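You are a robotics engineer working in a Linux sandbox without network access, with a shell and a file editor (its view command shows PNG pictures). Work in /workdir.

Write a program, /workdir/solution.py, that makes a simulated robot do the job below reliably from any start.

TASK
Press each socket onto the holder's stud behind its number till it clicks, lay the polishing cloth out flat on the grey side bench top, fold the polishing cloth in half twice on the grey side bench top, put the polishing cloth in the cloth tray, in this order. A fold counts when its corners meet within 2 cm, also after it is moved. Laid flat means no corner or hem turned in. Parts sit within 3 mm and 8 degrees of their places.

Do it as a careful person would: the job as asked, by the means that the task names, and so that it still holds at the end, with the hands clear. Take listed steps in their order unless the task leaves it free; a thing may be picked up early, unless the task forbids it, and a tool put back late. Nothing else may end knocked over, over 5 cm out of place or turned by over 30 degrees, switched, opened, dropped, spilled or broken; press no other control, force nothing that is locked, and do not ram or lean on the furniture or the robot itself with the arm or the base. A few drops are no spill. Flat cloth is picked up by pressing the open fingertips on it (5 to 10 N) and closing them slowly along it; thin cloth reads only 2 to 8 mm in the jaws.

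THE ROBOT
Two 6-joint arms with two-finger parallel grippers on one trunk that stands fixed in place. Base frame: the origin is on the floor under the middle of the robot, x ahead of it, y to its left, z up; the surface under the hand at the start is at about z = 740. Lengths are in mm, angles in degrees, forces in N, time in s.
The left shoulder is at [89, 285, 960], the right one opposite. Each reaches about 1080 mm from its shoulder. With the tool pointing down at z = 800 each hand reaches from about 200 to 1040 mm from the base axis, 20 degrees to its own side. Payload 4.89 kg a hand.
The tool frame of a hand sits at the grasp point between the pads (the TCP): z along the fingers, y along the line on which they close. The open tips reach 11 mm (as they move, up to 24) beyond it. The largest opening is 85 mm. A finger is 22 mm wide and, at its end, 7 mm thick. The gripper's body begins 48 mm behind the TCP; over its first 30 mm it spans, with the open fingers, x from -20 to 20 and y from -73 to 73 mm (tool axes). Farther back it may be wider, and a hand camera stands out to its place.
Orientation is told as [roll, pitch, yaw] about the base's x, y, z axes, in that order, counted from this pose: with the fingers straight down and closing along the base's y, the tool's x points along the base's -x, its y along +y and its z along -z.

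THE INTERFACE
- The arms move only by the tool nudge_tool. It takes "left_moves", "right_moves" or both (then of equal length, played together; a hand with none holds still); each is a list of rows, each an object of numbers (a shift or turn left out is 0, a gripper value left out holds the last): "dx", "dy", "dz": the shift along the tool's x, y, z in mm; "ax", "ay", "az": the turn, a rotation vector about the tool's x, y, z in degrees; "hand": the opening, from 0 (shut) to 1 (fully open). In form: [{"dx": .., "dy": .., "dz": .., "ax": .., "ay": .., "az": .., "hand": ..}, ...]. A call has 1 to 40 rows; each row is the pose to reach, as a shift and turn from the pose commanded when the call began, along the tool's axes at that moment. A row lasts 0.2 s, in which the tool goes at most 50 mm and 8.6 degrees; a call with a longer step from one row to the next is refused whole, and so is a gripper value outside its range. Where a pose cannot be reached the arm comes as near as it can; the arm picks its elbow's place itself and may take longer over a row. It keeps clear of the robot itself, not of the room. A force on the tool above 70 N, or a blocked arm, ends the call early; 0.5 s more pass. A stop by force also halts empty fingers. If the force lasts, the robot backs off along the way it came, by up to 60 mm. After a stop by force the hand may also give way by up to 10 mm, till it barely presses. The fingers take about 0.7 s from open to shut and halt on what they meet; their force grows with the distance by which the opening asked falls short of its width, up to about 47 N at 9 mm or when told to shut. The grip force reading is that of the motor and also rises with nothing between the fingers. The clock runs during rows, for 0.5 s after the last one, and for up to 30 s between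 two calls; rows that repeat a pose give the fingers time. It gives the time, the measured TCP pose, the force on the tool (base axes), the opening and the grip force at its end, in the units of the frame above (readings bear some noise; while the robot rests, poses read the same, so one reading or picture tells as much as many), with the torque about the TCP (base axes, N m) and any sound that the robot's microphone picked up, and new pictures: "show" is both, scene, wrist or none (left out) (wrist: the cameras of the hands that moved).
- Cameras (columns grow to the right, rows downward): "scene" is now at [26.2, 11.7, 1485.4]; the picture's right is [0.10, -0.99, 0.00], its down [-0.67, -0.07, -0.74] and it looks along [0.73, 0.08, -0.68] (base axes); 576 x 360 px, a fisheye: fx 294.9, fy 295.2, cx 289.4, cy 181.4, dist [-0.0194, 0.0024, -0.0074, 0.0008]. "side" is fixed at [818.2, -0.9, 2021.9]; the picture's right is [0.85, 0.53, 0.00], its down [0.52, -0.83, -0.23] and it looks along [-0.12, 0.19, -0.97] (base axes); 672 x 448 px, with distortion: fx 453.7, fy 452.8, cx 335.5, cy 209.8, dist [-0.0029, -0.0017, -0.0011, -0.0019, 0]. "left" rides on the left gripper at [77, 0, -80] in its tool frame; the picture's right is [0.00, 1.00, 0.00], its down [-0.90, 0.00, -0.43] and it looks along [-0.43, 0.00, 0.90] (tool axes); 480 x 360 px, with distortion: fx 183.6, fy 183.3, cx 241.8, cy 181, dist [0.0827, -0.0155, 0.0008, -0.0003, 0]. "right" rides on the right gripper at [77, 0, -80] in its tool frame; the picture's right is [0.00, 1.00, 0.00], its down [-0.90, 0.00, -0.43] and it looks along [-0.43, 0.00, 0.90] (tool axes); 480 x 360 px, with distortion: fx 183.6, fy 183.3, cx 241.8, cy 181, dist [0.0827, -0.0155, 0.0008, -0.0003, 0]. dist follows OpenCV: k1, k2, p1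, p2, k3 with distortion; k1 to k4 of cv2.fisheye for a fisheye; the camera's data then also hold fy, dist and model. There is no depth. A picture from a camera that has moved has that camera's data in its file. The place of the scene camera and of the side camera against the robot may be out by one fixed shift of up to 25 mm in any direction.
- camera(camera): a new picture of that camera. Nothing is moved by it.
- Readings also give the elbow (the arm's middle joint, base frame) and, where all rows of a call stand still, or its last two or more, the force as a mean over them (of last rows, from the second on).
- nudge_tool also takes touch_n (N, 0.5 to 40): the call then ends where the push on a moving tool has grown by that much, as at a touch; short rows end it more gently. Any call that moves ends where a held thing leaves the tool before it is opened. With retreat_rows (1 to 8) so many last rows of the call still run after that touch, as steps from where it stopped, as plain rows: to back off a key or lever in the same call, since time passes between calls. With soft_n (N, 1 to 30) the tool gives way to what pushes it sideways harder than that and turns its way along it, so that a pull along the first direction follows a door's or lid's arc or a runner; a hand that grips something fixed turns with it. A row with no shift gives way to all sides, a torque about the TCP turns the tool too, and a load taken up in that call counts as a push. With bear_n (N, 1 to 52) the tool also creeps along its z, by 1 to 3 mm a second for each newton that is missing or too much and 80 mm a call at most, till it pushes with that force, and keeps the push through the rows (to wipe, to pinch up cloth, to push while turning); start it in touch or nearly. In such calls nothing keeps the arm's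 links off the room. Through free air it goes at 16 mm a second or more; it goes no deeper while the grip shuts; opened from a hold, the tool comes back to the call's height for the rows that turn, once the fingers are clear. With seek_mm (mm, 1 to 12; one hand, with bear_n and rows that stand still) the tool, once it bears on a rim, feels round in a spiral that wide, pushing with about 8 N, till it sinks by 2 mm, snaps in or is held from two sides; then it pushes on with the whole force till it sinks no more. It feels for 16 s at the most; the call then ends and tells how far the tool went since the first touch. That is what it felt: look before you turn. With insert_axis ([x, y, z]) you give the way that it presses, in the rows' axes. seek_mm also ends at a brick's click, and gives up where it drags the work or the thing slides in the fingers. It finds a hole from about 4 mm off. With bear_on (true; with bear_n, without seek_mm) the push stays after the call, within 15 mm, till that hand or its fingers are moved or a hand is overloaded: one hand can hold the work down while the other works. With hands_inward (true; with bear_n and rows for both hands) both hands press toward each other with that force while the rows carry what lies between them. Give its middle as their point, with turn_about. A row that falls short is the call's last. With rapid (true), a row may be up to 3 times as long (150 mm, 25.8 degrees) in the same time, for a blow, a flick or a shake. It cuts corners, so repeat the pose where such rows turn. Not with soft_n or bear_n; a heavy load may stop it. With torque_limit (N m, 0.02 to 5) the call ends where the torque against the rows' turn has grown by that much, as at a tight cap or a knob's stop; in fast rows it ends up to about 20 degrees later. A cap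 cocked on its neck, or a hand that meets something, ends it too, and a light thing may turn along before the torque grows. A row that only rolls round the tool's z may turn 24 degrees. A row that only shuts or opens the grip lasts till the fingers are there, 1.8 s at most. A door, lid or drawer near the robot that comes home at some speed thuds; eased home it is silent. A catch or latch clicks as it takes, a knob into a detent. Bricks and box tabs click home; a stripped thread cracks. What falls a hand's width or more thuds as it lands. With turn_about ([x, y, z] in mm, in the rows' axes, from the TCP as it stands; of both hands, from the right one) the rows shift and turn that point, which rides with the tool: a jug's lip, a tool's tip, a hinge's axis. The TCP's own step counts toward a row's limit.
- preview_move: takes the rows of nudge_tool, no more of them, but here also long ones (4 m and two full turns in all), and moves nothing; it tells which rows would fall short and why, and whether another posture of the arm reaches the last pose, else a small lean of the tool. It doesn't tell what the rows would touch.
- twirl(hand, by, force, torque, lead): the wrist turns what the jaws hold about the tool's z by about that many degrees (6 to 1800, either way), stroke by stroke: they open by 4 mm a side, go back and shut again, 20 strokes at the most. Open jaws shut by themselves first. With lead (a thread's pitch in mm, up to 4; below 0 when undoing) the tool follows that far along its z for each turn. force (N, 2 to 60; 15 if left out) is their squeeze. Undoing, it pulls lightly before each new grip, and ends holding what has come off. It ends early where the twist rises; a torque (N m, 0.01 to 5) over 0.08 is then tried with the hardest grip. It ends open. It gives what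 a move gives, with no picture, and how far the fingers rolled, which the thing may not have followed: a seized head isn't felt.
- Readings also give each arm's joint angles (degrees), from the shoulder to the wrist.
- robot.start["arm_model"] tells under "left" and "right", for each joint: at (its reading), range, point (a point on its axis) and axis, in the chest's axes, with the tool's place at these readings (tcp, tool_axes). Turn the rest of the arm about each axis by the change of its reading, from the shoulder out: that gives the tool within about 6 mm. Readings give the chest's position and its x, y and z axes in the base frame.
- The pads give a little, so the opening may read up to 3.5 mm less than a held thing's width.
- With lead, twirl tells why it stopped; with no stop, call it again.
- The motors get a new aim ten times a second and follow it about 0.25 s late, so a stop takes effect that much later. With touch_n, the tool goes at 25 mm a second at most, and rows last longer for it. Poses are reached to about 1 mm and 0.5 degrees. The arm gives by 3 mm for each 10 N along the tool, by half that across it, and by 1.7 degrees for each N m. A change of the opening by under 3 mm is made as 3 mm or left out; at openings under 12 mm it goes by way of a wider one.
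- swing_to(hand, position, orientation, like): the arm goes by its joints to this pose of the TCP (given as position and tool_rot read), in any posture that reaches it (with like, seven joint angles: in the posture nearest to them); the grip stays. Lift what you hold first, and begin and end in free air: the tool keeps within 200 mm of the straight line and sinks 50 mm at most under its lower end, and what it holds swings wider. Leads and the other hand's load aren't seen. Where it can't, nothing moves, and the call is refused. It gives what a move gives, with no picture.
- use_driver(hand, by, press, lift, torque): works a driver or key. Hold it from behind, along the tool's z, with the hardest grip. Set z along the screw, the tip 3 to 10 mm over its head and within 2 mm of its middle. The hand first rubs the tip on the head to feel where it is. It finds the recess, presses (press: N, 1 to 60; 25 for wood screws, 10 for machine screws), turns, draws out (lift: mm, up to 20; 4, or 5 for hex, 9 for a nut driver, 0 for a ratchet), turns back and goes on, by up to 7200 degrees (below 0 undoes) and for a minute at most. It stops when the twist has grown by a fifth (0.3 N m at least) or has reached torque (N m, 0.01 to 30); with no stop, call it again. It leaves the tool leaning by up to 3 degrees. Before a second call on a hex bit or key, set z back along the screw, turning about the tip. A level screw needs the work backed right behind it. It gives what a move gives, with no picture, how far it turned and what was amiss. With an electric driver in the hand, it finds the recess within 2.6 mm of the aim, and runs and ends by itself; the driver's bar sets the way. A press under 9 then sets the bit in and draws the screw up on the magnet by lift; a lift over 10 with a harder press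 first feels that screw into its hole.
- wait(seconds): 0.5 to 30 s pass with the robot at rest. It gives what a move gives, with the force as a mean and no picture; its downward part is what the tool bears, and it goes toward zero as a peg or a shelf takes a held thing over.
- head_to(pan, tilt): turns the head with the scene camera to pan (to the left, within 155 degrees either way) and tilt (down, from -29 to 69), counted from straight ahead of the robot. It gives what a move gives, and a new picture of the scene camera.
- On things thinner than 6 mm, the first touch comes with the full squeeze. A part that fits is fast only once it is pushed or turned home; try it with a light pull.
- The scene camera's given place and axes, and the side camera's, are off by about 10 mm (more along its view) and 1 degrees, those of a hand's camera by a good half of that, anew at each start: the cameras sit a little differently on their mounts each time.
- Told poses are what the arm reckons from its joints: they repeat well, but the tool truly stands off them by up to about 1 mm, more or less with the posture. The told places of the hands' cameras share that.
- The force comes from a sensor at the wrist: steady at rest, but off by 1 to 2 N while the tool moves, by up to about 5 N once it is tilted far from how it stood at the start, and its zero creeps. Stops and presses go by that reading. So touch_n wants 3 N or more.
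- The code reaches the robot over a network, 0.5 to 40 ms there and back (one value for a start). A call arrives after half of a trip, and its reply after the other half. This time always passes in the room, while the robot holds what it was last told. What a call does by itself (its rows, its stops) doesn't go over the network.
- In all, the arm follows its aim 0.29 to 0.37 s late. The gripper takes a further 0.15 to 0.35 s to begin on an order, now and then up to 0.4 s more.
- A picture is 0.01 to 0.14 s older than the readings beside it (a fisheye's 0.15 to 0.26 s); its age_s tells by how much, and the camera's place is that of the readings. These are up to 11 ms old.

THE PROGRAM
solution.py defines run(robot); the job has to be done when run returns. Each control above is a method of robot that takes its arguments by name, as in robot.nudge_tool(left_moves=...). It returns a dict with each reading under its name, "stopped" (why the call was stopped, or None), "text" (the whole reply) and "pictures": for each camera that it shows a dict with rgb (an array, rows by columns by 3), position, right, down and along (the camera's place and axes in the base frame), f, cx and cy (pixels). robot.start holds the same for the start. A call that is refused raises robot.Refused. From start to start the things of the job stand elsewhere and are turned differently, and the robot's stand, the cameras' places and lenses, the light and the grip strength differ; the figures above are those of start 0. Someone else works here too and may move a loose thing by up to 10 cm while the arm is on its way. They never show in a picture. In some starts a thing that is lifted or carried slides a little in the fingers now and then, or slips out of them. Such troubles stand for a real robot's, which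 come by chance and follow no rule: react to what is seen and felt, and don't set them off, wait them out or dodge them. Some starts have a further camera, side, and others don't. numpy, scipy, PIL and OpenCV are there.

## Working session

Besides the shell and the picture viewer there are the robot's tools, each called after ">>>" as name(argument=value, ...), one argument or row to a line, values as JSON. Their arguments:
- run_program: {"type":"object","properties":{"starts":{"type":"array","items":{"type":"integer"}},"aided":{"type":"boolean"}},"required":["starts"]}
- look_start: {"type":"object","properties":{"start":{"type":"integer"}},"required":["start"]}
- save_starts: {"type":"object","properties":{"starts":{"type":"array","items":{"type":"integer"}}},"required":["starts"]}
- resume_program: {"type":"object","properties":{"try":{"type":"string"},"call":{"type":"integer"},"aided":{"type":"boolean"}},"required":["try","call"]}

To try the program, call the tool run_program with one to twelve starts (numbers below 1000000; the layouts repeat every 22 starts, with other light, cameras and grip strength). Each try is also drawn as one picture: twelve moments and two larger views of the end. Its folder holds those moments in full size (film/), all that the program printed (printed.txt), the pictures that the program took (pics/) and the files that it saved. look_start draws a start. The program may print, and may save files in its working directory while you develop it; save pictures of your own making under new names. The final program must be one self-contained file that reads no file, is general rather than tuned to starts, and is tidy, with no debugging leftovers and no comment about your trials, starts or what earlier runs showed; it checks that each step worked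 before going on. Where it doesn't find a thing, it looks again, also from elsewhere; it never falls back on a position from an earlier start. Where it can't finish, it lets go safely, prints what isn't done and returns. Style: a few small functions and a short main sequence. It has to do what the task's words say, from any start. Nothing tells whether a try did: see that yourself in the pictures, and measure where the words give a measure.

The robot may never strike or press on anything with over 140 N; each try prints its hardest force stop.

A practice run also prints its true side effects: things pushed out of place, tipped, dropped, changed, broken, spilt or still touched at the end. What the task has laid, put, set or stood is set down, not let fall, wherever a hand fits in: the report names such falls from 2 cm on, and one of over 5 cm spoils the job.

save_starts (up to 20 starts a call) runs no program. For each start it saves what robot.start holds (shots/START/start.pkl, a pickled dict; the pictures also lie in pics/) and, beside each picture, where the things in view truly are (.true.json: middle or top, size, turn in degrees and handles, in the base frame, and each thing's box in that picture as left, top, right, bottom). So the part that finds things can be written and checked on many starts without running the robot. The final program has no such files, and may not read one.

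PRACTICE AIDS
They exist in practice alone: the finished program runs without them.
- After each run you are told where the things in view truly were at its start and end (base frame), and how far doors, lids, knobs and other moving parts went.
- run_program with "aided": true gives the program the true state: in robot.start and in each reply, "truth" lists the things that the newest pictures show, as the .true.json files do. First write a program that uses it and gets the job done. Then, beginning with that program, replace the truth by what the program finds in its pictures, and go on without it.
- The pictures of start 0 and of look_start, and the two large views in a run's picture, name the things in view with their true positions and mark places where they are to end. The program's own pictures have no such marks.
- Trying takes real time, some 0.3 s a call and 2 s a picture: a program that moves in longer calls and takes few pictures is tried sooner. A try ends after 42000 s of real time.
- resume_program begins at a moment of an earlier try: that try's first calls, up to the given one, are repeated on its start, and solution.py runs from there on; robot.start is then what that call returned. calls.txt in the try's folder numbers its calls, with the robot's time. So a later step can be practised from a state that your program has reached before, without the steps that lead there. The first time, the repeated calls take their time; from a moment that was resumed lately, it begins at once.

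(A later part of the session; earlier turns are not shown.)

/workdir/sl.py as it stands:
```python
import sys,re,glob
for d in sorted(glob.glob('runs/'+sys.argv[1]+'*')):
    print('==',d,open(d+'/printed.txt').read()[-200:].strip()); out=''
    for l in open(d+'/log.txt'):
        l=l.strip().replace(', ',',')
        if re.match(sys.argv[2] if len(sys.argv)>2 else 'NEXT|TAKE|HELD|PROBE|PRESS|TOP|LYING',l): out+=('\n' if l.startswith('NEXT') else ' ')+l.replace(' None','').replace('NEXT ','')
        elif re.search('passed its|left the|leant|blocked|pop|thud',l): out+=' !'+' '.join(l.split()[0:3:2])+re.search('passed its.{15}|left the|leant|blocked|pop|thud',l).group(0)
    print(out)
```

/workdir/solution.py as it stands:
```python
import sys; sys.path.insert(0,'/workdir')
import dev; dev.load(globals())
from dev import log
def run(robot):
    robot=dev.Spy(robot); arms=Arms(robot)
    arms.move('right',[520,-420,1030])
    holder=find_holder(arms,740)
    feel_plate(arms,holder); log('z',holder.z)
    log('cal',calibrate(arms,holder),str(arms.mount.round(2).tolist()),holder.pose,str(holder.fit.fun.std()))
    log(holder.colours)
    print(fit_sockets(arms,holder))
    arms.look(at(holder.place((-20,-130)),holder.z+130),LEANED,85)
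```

```bash
cd /workdir && python3 sl.py 013_start2 'NEXT|PROBE|PRESS|TOP|HELD' | sed -E 's/(PROBE \([^)]*\) \[[^]]*\]) \[[^]]*\]/\1/g; s/PROBE/P/g; s/PRESS [0-9]+/S/g' | cut -c1-230; python3 sl.py 013_start16 'NEXT|PROBE|PRESS|TOP|LYING' | sed -E 's/(PROBE \([^)]*\) \[[^]]*\]) \[[^]]*\]/\1/g; s/PROBE/P/g; s/PRESS [0-9]+/S/g' | cut -c1-260 | head -14
```

```text
== runs/013_start2 []

11 [681.0,473.6,783.2] HELD [8.0,0.6,-2.5] [-0.2,-0.3,-0.1] P (0,0) [-0.2,-1.0,8.3] S 15 False [-0.2,-0.2,-0.5] TOP True
13 [680.6,376.7,783.2] HELD [7.5,0.5,-4.6] [-0.2,0.1,-0.1] P (0,0) [-0.2,0.5,8.5] S 15 False [0.2,-0.4,-1.0] TOP True
14 [680.8,570.6,783.2] HELD [6.7,0.5,-4.4] [-0.3,0.1,-0.2] P (0,0) [-0.2,0.3,8.0] S 15 True [-0.3,-0.6,-7.0]
10 [620.7,497.5,783.2] HELD [5.8,0.4,-0.6] [0.0,-0.3,0.0] P (0,0) [-0.2,0.3,8.0] S 15 False [-0.4,-0.2,-4.3] TOP True
12 [620.8,352.4,783.2] HELD [6.3,0.4,-3.1] [0.2,-0.1,0.1] P (0,0) [0.2,1.7,8.6] S 15 False [-0.3,-0.2,-1.2] TOP True
15 [620.7,400.6,783.2] HELD [8.5,0.6,-3.4] [-0.2,-0.1,-0.1] P (0,0) [0.4,0.2,8.6] S 15 False [-0.1,-0.4,-0.4] TOP True
17 [680.4,425.1,783.2] HELD [7.9,0.5,-5.0] [0.2,-0.3,0.1] P (0,0) [-1.2,0.1,8.0] S 15 False [0.7,-0.2,-3.4] !#158 press_topleft the TOP True
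21 [680.8,522.0,783.2] HELD [7.4,0.1,-2.4] [0.1,0.2,0.0] P (0,0) [1.2,0.0,7.7] S 15 False [0.3,-0.4,-3.4] TOP True
24 [680.6,328.1,783.2] HELD [7.2,0.2,-4.1] [0.3,0.4,0.2] P (0,0) [-1.1,-0.2,8.0] S 15 False [0.1,-0.1,-2.5] TOP True
19 [620.8,449.0,783.2] HELD [7.8,0.5,-4.7] [0.0,-0.2,0.0] P (0,0) [-0.3,-0.9,8.8] S 15 False [-0.2,-0.9,-4.5] TOP True
22 [621.2,546.1,783.2] HELD [6.8,0.4,-4.3] [-0.1,-0.3,-0.0] P (0,0) [-0.8,0.5,8.3] S 15 False [0.1,-0.4,-2.2] TOP True
== runs/013_start16 [12, 15, 17, 19, 21, 22, 24]

11 [629.4,474.1,782.2] P (0,0) [0.1,-0.1,7.6] S 15 False [-0.2,-0.4,-2.8] TOP True
13 [630.0,377.3,782.2] P (0,0) [0.1,-0.4,6.4] S 15 False [0.1,-0.2,-1.8] TOP True
14 [629.7,570.9,782.2] P (0,0) [-0.6,0.2,7.8] S 15 False [0.0,-0.6,-2.6] TOP True
10 [569.3,498.2,782.2] P (0,0) [0.1,-0.4,6.7] S 15 False [0.2,0.1,-2.2] TOP True
12 [569.8,353.2,782.2] P (0,0) [-0.1,0.6,7.9] S 15 False [-0.1,-0.1,-4.3] TOP False
12 [812.6,442.0,790.2] P (0,0) [-0.5,0.2,2.6] S 15 False [0.0,-0.1,0.1] TOP False
12 [690.3,438.4,790.2] !#159 carrythud
12 [676.7,444.9,790.2]
12 [694.4,436.2,790.2]
12 [694.2,436.1,790.2]
12 [694.4,436.5,790.2]
12 [685.7,439.8,790.2]
```

```bash
cd /workdir && for s in 1 3; do python3 sl.py 013_start$s/ 'NEXT|PROBE|PRESS|TOP|LYING' | sed -E 's/(PROBE \([^)]*\)) \[[^,]*,[^,]*,([^]]*)\] \[[^]]*\]/\1\2/g; s/PROBE/P/g; s/PRESS [0-9]+ ([0-9]+ [A-Za-z]+) \[[^,]*,[^,]*,([^]]*)\]/S\1\2/g' | cut -c1-200 ; done
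```

```text
Traceback (most recent call last):
  File "/workdir/sl.py", line 3, in <module>
    print('==',d,open(d+'/printed.txt').read()[-200:].strip()); out=''
                 ~~~~^^^^^^^^^^^^^^^^^^
NotADirectoryError: [Errno 20] Not a directory: 'runs/013_start1/calls.txt/printed.txt'
Traceback (most recent call last):
  File "/workdir/sl.py", line 3, in <module>
    print('==',d,open(d+'/printed.txt').read()[-200:].strip()); out=''
                 ~~~~^^^^^^^^^^^^^^^^^^
NotADirectoryError: [Errno 20] Not a directory: 'runs/013_start3/calls.txt/printed.txt'
```

```bash
cd /workdir; ls; wc -l src/*.py dev.py solution.py; cat src/a_motion.py src/b_view.py
```

```text
__pycache__
base.py
crop.py
dev.py
lg.py
looks.py
mont.py
pics
pk.py
runs
shots
sl.py
solution.py
src
start0
summ.py
t1.py
t2.py
t3.py
t4.py
t5.py
t6.py
t7.py
t8.py
t9.py
tile.py
  142 src/a_motion.py
   64 src/b_view.py
  137 src/c_holder.py
  114 src/d_sockets.py
  225 src/e_fit.py
   98 src/f_cloth.py
   50 dev.py
   12 solution.py
  842 total
"""Presses the sockets onto their studs, then spreads, folds and stows the polishing cloth.

Lengths are in mm, angles in degrees, places in the robot's base frame.
"""
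import itertools
import math

import cv2
import numpy as np
from scipy import ndimage, optimize
from scipy.sparse import csgraph
from scipy.spatial.transform import Rotation

HANDS = ("left", "right")
OPEN = 85.0


class Trouble(Exception):
    """A step cannot be finished."""


# ---------------------------------------------------------------- geometry

def unit(v):
    return np.asarray(v, float) / np.linalg.norm(v)


def heading(degrees):
    return np.array([math.cos(math.radians(degrees)), math.sin(math.radians(degrees))])


def bearing(v):
    return math.degrees(math.atan2(v[1], v[0]))


def wrap(degrees, period=360.0):
    return (degrees + period / 2) % period - period / 2


def across(v):
    return np.array([-v[1], v[0]])


def at(xy, z):
    return np.array([xy[0], xy[1], z], float)


def turn(axis, degrees):
    return Rotation.from_rotvec(unit(axis) * degrees, degrees=True).as_matrix()


def tool(yaw=0.0, pitch=0.0, roll=0.0):
    """Axes of a hand; without pitch and roll the fingers point straight down."""
    return Rotation.from_euler("xyz", [roll, pitch, yaw], degrees=True).as_matrix() @ np.diag([-1.0, 1.0, -1.0])


def between(a, b):
    """Rotation vector that turns axes a into axes b, told in a."""
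    return Rotation.from_matrix(a.T @ b).as_rotvec(degrees=True)


def tip_reach(gap):
    """How far the fingertips stand beyond the grasp point at this opening."""
    return float(np.interp(gap, [15, 30, 45, 60, 85], [23.7, 23.0, 21.3, 18.3, 10.5]))


# ---------------------------------------------------------------- motion

class Arms:
    """Moves the hands to poses in the base frame and keeps the newest readings."""

    def __init__(self, robot):
        self.robot = robot
        self.reading = robot.start
        self.aim = {hand: self.pose(hand) for hand in HANDS}
        self.mount = np.zeros(6)

    def pose(self, hand):
        roll, pitch, yaw = self.reading[hand + "_tool_rot"]
        return np.array(self.reading[hand + "_position"], float), tool(yaw, pitch, roll)

    def gap(self, hand):
        return self.reading[hand + "_finger_gap"]

    def force(self, hand):
        return np.array(self.reading[hand + "_contact_force"], float)

    def heard(self, sound):
        return sound in self.reading["text"]

    def look(self, place=None, axes=None, gap=None):
        """Takes a picture with the left hand's camera, from this pose of the hand."""
        self.move("left", place, axes, gap, hold=1)
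        return View(self.robot.camera(camera="left")["pictures"]["left"], self.mount)

    def move(self, hand, place=None, axes=None, gap=None, **options):
        return self.go([{hand: (place, axes, gap)}], **options)

    def go(self, legs, step=45.0, hold=0, **options):
        """Plays legs of {hand: (place, axes, gap)}, where None keeps what was. True if all arrived."""
        track = self._track(legs, step)
        track += track[-1:] * hold
        for first in range(0, len(track), 40):
            part = track[first:first + 40]
            moves = {hand + "_moves": [self._row(hand, *poses[hand]) for poses in part] for hand in part[0]}
            self.reading = self.robot.nudge_tool(**moves, **options)
            arrived = not self.reading["stopped"]
            for hand, (place, axes, _) in part[-1].items():
                here = self.pose(hand)
                short = np.linalg.norm(here[0] - place) > 6 or np.linalg.norm(between(here[1], axes)) > 4
                self.aim[hand] = here if short or self.reading["stopped"] or "bear_n" in options else (place, axes)
                arrived = arrived and (not short or "bear_n" in options)
            if not arrived:
                return False
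        return True

    def _track(self, legs, step):
        now = {hand: self.aim[hand] for hand in HANDS if any(hand in leg for leg in legs)}
        track = []
        for leg in legs:
            moves = {}
            for hand, (start, axes) in now.items():
                place, end_axes, gap = leg.get(hand, (None, None, None))
                moves[hand] = (np.zeros(3) if place is None else np.asarray(place, float) - start,
                               np.zeros(3) if end_axes is None else between(axes, end_axes), gap)
            rows = max(1, *(math.ceil(max(np.linalg.norm(shift) / step, np.linalg.norm(spin) / 8))
                            for shift, spin, _ in moves.values()))
            for share in np.arange(1, rows + 1) / rows:
                track.append({hand: (now[hand][0] + share * shift,
                                     now[hand][1] @ Rotation.from_rotvec(share * spin, degrees=True).as_matrix(), gap)
                              for hand, (shift, spin, gap) in moves.items()})
            now = {hand: poses[:2] for hand, poses in track[-1].items()}
        return track

    def _row(self, hand, place, axes, gap):
        start, start_axes = self.aim[hand]
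        numbers = [*start_axes.T @ (place - start), *between(start_axes, axes)]
        row = dict(zip(("dx", "dy", "dz", "ax", "ay", "az"), map(float, numbers)))
        if gap is not None:
            row["hand"] = float(np.clip(gap / OPEN, 0, 1))
        return row


# ---------------------------------------------------------------- pictures

class View:
    """A picture with its camera; mount is a correction (shift, turn) in the camera's own axes."""

    def __init__(self, picture, mount=np.zeros(6)):
        self.picture = picture
        self.rgb = np.asarray(picture["rgb"], np.float32)
        self.remount(mount)

    def remount(self, mount):
        told = np.column_stack([self.picture[name] for name in ("right", "down", "along")])
        self.place = np.asarray(self.picture["position"], float) + told @ mount[:3]
        self.axes = told @ Rotation.from_rotvec(mount[3:], degrees=True).as_matrix()
        return self

    def project(self, points):
        """Pixels of points in the base frame; what the lens cannot show goes off the picture."""
        x, y, z = np.moveaxis((np.asarray(points, float) - self.place) @ self.axes, -1, 0)
        hidden = z < 0.45 * np.hypot(x, y) + 1e-6
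        z = np.where(hidden, 1e6, z)
        x, y = x / z, y / z
        r2 = x * x + y * y
        k = self.picture["dist"]
        if self.picture["model"] == "fisheye":
            r = np.sqrt(r2) + 1e-9
            angle = np.arctan(r)
            scale = angle * np.polyval([k[3], k[2], k[1], k[0], 1], angle ** 2) / r
            x, y = x * scale, y * scale
        else:
            hidden = hidden | (r2 > 3.2)
            scale = np.polyval([k[4], k[1], k[0], 1], r2)
            x, y = (x * scale + 2 * k[2] * x * y + k[3] * (r2 + 2 * x * x),
                    y * scale + 2 * k[3] * x * y + k[2] * (r2 + 2 * y * y))
        pixels = np.stack([self.picture["f"] * x + self.picture["cx"], self.picture["fy"] * y + self.picture["cy"]], -1)
        pixels[hidden] = -100
        return pixels

    def sample(self, points, layer=None):
        """The picture, or a layer of its size, at these points; NaN off the picture."""
        pixels = self.project(points).astype(np.float32)
        grid = pixels.reshape(pixels.shape[0], -1, 2)
        values = cv2.remap(self.rgb if layer is None else layer, grid, None, cv2.INTER_LINEAR,
                           borderMode=cv2.BORDER_CONSTANT, borderValue=(np.nan,) * 3)
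        return values.reshape(pixels.shape[:-1] + values.shape[2:])


class Chart:
    """A level grid of points: rows run along x, columns along y."""

    def __init__(self, middle, half, z, cell):
        self.cell = cell
        self.origin = np.asarray(middle[:2], float) - half
        xs, ys = (self.origin[i] + np.arange(0, 2 * np.broadcast_to(half, 2)[i], cell) for i in range(2))
        self.points = np.stack(np.broadcast_arrays(xs[:, None], ys[None, :], float(z)), -1)

    def xy(self, pixels):
        """Places of (column, row) pixels."""
        return self.origin + np.asarray(pixels, float)[..., ::-1] * self.cell

    def pixels(self, xy):
        return ((np.asarray(xy, float)[..., :2] - self.origin) / self.cell)[..., ::-1]
```

```bash
cd /workdir; cat src/c_holder.py src/d_sockets.py
```

```text
# ---------------------------------------------------------------- the holder

# Middles of the number labels on the holder's plate; each stud stands straight behind its label.
LABELS = {**{number: (12.0, y) for number, y in zip((10, 11, 12, 13, 14, 15), np.linspace(105, -105, 6))},
          **{number: (-50.0, y) for number, y in zip((17, 19, 21, 22, 24), np.linspace(102, -102, 5))}}
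STUD_BEHIND = 28.0
# Heights of the bench top, the pan's floor and the studs' tops, counted from the plate.
BENCH, PAN, STUD = -12.0, -8.0, 10.0
# The left hand closes along x and leans to the right, which keeps its forearm off the wall beside the bench.
LEANED = turn([1, 0, 0], 28) @ tool(-90)


def tint(rgb):
    """A colour without its brightness."""
    return rgb / (rgb.sum(-1, keepdims=True) + 1e-6)


def paint(samples):
    """The ground colour among samples of a patch with dark print on it."""
    samples = samples.reshape(-1, 3)
    samples = samples[np.isfinite(samples[:, 0])]
    if len(samples) == 0:
        return np.zeros(3)
    bright = samples.max(1)
    return np.median(samples[bright >= np.median(bright)], 0)


def find_labels(view, z):
    """Label-sized bright patches as (middle, direction of the long side, colour)."""
    chart = Chart(view.place[:2], min(1.3 * (view.place[2] - z), 420), z, 0.6)
    rgb = view.sample(chart.points)
    bright = np.nan_to_num(rgb.max(-1), nan=255)
    ground = cv2.morphologyEx(cv2.GaussianBlur(bright, (0, 0), 2), cv2.MORPH_OPEN, np.ones((45, 45), np.uint8))
    mask = cv2.morphologyEx((bright > 1.45 * ground + 8).astype(np.uint8), cv2.MORPH_CLOSE, np.ones((5, 5), np.uint8))
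    labels = []
    for contour in cv2.findContours(mask, cv2.RETR_LIST, cv2.CHAIN_APPROX_NONE)[0]:
        hull = cv2.convexHull(contour)
        box = cv2.minAreaRect(hull)
        short, long = np.sort(box[1]) * chart.cell
        moments = cv2.moments(hull)
        if 15 < short < 22 and 28 < long < 36 and moments["m00"] > 0.86 * box[1][0] * box[1][1]:
            corners = chart.xy(cv2.boxPoints(box))
            side = max(corners[1] - corners[0], corners[2] - corners[1], key=np.linalg.norm)
            inside = cv2.fillConvexPoly(np.zeros_like(mask), hull, 1) > 0
            labels.append((chart.xy(np.array([moments["m10"], moments["m01"]]) / moments["m00"]), bearing(side), paint(rgb[inside])))
    return labels


class Holder:
    """Where the holder stands, and the colours of its labels."""

    def __init__(self, z):
        self.z = z
        self.pose = None
        self.colours = {}

    def place(self, local, pose=None):
        x, y, yaw = self.pose if pose is None else pose
        return np.array([x, y]) + local[0] * heading(yaw) + local[1] * heading(yaw + 90)

    def stud(self, number):
        return self.place(np.add(LABELS[number], (STUD_BEHIND, 0)))

    def covers(self, xy, margin=0.0):
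        return all(abs((xy[:2] - self.pose[:2]) @ heading(self.pose[2] + angle)) < half + margin for angle, half in ((0, 62), (90, 126)))

    def off_wall(self, spot):
        return np.minimum(spot, (np.inf, self.pose[1] + 140))

    def match(self, view, least):
        """Fits the holder to the labels in a picture. Gives {number: label}, empty if too few fit."""
        labels = find_labels(view, self.z)
        best = (least - 1.5, None)
        for (first, second), (one, other) in itertools.product(itertools.combinations(labels, 2), itertools.permutations(LABELS, 2)):
            span, local = second[0] - first[0], np.subtract(LABELS[other], LABELS[one])
            yaw = wrap(bearing(span) - bearing(local))
            if abs(math.hypot(*span) / math.hypot(*local) - 1) < 0.06 and abs(wrap(first[1] - yaw - 90, 180)) < 8 and math.hypot(*local) > 60:
                pose = np.append((first[0] + second[0]) / 2 - self.place(np.add(LABELS[one], LABELS[other]) / 2, (0, 0, yaw)), yaw)
                best = max(best, (sum(label[3] for label in self._pair(labels, pose).values()), pose), key=lambda fit: fit[0])
        pairs = {} if best[1] is None else self._pair(labels, best[1])
        if len(pairs) < least:
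            return {}
        def misses(pose):
            return np.concatenate([self.place(LABELS[number], pose) - label[0] for number, label in pairs.items()])
        self.pose = optimize.least_squares(misses, best[1], loss="soft_l1", f_scale=0.4).x
        return pairs

    def _pair(self, labels, pose):
        """The labels that lie where this pose has them, each with how well it does."""
        off = np.linalg.norm(np.array([self.place(local, pose) for local in LABELS.values()])[:, None] - [label[0] for label in labels], axis=-1)
        return {number: (*labels[row.argmin()], 1 - (row.min() / 9) ** 2) for number, row in zip(LABELS, off) if row.min() < 7
                and (number not in self.colours or np.abs(tint(labels[row.argmin()][2]) - tint(self.colours[number])).max() < 0.06)}


def find_holder(arms, z):
    holder = Holder(z - BENCH)
    for height, spot in itertools.product((230, 300), ((770, 280), (770, 100), (900, 280), (620, 250), (770, -100))):
        pairs = holder.match(arms.look(at(spot, z + height), tool(), OPEN), 9)
        if pairs:
            return holder
    raise Trouble("the socket holder was not found")


def calibrate(arms, holder):
    """Finds how the left camera sits on its hand, from views of the labels; notes their colours."""
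    views = []
    for x, y, height, axes in ((0, 0, 150, tool()), (0, 0, 140, tool(70)), (10, -70, 90, tool()), (0, -40, 140, tool(-70)),
                               (-60, -100, 80, LEANED), (40, -80, 70, LEANED), (-20, -40, 110, LEANED)):
        view = arms.look(at(holder.pose[:2] + (x, y), holder.z + height), axes, OPEN)
        pairs = holder.match(view, 6)
        views.append((view, {number: view.project(at(label[0], holder.z)[None])[0] for number, label in pairs.items()}, holder.pose, pairs))
    views = [seen for seen in views if seen[1]]
    def misses(x):
        return np.concatenate([(view.remount(x[:6]).project(np.array([at(holder.place(LABELS[number], x[6:]), holder.z) for number in pixels]))
                                - list(pixels.values())).ravel() for view, pixels, _, _ in views])
    if len(views) < 5:
        return False
    fit = optimize.least_squares(misses, np.append(arms.mount, holder.pose))
    if fit.fun.std() > 1.0:
        return False
    arms.mount, holder.pose = fit.x[:6], fit.x[6:]
    holder.colours = {number: np.median([pairs[number][2] for *_, pairs in views if number in pairs], 0) for number in LABELS}
    holder.fit = fit
    return True


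def feel_plate(arms, holder):
    """Touches a label with the shut fingers to learn the plate's height."""
    spot = holder.place(LABELS[21])
    axes = tool(wrap(holder.pose[2] + 90, 180))
    arms.move("left", at(spot, holder.z + 45), axes, 0, hold=3)
    if arms.move("left", at(spot, holder.z + 5), step=2, touch_n=4):
        raise Trouble("the holder's plate was not felt")
    holder.z = arms.pose("left")[0][2] - tip_reach(0) + 0.3 * arms.force("left")[2]
    arms.move("left", at(spot, holder.z + 80))


# ---------------------------------------------------------------- seeing the sockets

TALL = 38.0
CIRCLE = np.array([at(heading(angle), 0) for angle in range(0, 360, 10)])


def top_radius(number):
    return 0.59 * number + 1.85


def foot_radius(number):
    return max(top_radius(number), 11.0)


def rim_contrast(view, tops, number):
    """How much brighter than its surround a rim of this socket's size is, about each of the given middles."""
    radii = top_radius(number) + np.array([-1.1, 1.3])
    wall, outside = np.moveaxis(view.sample(tops[:, None, None] + radii[:, None, None] * CIRCLE).min(-1), 1, 0)
    return np.clip(np.nan_to_num((wall - outside) / (wall + 10)), -0.2, 0.2).mean(-1)


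def fit_rim(view, top, number, within=2.0):
    """Fits a circle to the edge of the socket's top near the given place. Gives its middle, and how much of it fits (0 to 1)."""
    tops = Chart(top, within, top[2], 0.8).points.reshape(-1, 3)
    top = tops[rim_contrast(view, tops, number).argmax()]
    radii = top_radius(number) + np.arange(-2.5, 2.6, 0.2)
    grey = np.nan_to_num(view.sample(top + radii[:, None, None] * CIRCLE).min(-1)) + 10
    fall = -ndimage.gaussian_filter1d(grey, 2, axis=0, order=1, mode="nearest")
    edge = radii[fall.argmax(0)] - top_radius(number)
    sharp = fall.max(0) / grey.mean(0) > 0.012
    terms = np.column_stack([CIRCLE[:, :2], np.ones(len(CIRCLE))])
    circle = np.zeros(3)
    for spread in (1.0, 0.6, 0.4, 0.4):
        weights = sharp / (1 + ((edge - terms @ circle) / spread) ** 4) + 1e-3
        circle = np.linalg.lstsq(terms * weights[:, None], edge * weights, rcond=None)[0]
    return top + at(circle, 0), weights.mean() * (abs(circle[2]) < 0.7)


def band_colour(view, top, number):
    facing = bearing(view.place - top)
    return paint(view.sample(np.array([[at(top[:2] + heading(facing + angle) * foot_radius(number), top[2] - depth)
                                        for angle in range(-55, 56, 5)] for depth in range(24, 33)])))


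def standing_socket(view, holder, number, floor):
    """The likeliest place of this socket, standing on that floor, as (score, top, None). From 1 on, it is there."""
    z = floor + TALL
    chart = Chart(view.place[:2], 1.1 * (view.place[2] - z), z, 0.7)
    grey = np.log(np.nan_to_num(view.sample(chart.points).min(-1)) + 20)
    radius = np.hypot(*np.mgrid[-30:31, -30:31]) * chart.cell
    wall, outside = (np.exp(-((radius - top_radius(number) - step) / 0.9) ** 2) for step in (-1.1, 1.3))
    response = cv2.filter2D(grey, -1, wall / wall.sum() - outside / outside.sum())
    peaks = np.argwhere(response == ndimage.maximum_filter(response, 7))
    tops = chart.points[tuple(peaks[np.argsort(-response[tuple(peaks.T)])[:400]].T)]
    best = (0.0, None, None)
    for top in tops[np.argsort(-rim_contrast(view, tops, number))[:12]]:
        stain = np.abs(tint(band_colour(view, top, number)) - tint(holder.colours[number])).sum()
        if stain < 0.2 and holder.covers(top) == (floor == holder.z) and math.dist(top[:2], view.place[:2]) > 0.2 * (view.place[2] - z):
            top, share = fit_rim(view, top, number)
            best = max(best, ((share - stain) / 0.65, top, None), key=lambda seen: seen[0])
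    return best


def lying_socket(view, holder, number, floor):
    """The likeliest place of this socket on its side as (score, middle, bearing of its open end). From 1 on, it is there."""
    r = foot_radius(number)
    chart = Chart(view.place[:2], 0.8 * (view.place[2] - floor), floor + r, 1.0)
    rgb = view.sample(chart.points)
    bright = np.nan_to_num(rgb.max(-1))
    slopes = [cv2.Sobel(np.log(bright + 20), -1, dx, 1 - dx) for dx in (0, 1)]
    stain = np.nan_to_num(np.abs(tint(rgb) - tint(holder.colours[number])).sum(-1), nan=1)
    inked = (bright < 0.6 * cv2.morphologyEx(bright, cv2.MORPH_CLOSE, np.ones((7, 7), np.uint8))).astype(np.float32)
    alike = cv2.morphologyEx(np.exp(-(stain / 0.15) ** 2).astype(np.float32), cv2.MORPH_CLOSE, np.ones((5, 5), np.uint8))
    greyish = np.ptp(tint(holder.colours[number])) < 0.06
    free = np.all([np.linalg.norm(chart.points[..., :2] - holder.place(LABELS[other]), axis=-1) > (45 if greyish else 18)
                   for other in (LABELS if greyish else [number])], 0) & (cv2.blur(bright, (25, 25)) > 0.6 * np.median(bright[bright > 0]))
    grid = np.moveaxis(np.mgrid[-28:29, -28:29], 0, -1)
    best = (0.0, None, None)
    for angle in range(0, 360, 6):
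        u, v = grid @ heading(angle), grid @ heading(angle + 90)
        def mean(layer, zone):
            return cv2.filter2D(layer, -1, (zone / zone.sum()).astype(np.float32))
        lengthwise, crosswise = (np.minimum(np.abs(slopes[0] * c + slopes[1] * s), 1.0).astype(np.float32)
                                 for c, s in (heading(angle), heading(angle + 90)))
        width = np.where(u > 2, top_radius(number), r)
        band, body = (u > -15) & (u < -2) & (abs(v) < r - 1), (u > 3) & (u < 17) & (abs(v) < width - 1)
        around = (u > -22) & (u < 8) & (abs(v) < r + 6) & ((u < -17) | (u > 1) | (abs(v) > r + 1))
        flanks = np.minimum(*(mean(crosswise - lengthwise, (abs(u) < 17) & (abs(side * v - width) < 1.2)) for side in (1, -1)))
        ends = np.minimum(*(mean(lengthwise, (abs(u - end) < 2.2) & (abs(v) < width - 3)) for end in (-19, 19)))
        score = (mean(alike, band) - 0.7 * mean(alike, around) + flanks + ends + mean(crosswise - 2 * lengthwise, body)
                 + 3 * np.minimum(mean(inked, band), 0.1) - 3 * mean(inked, body)) * free / (1.5 if greyish else 1.9)
        if score.max() > best[0]:
            best = (score.max(), chart.points[np.unravel_index(score.argmax(), score.shape)], angle)
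    return best


def search(arms, holder, numbers, last=None):
    """Looks for sockets where one was last, before the holder, then all round. Gives {number: (place, bearing if lying)}."""
    before = [holder.place(spot) for spot in ((-220, -170), (-120, -90), (-220, -10), (-120, 50))]
    around = [holder.place((x, y)) for x, side in ((-260, 1), (-130, -1), (0, 1), (120, -1)) for y in (-390, -260, -130, 0, 130)[::side]]
    near = [] if last is None else [last[:2] + (-45, -90), last[:2] + (45, -20)]
    found = {}
    for spots in (near, before, around):
        views = [arms.look(at(holder.off_wall(spot), holder.z + 95), LEANED, 60) for spot in spots]
        for finder, floors in ((standing_socket, (PAN, 0)), (lying_socket, (PAN,))):
            for number in [number for number in numbers if number not in found and views]:
                score, *where = max((finder(view, holder, number, holder.z + floor) for view in views for floor in floors), key=lambda seen: seen[0])
                if score >= 1:
                    found[number] = where
        if len(found) == len(numbers):
            break
    return found
```

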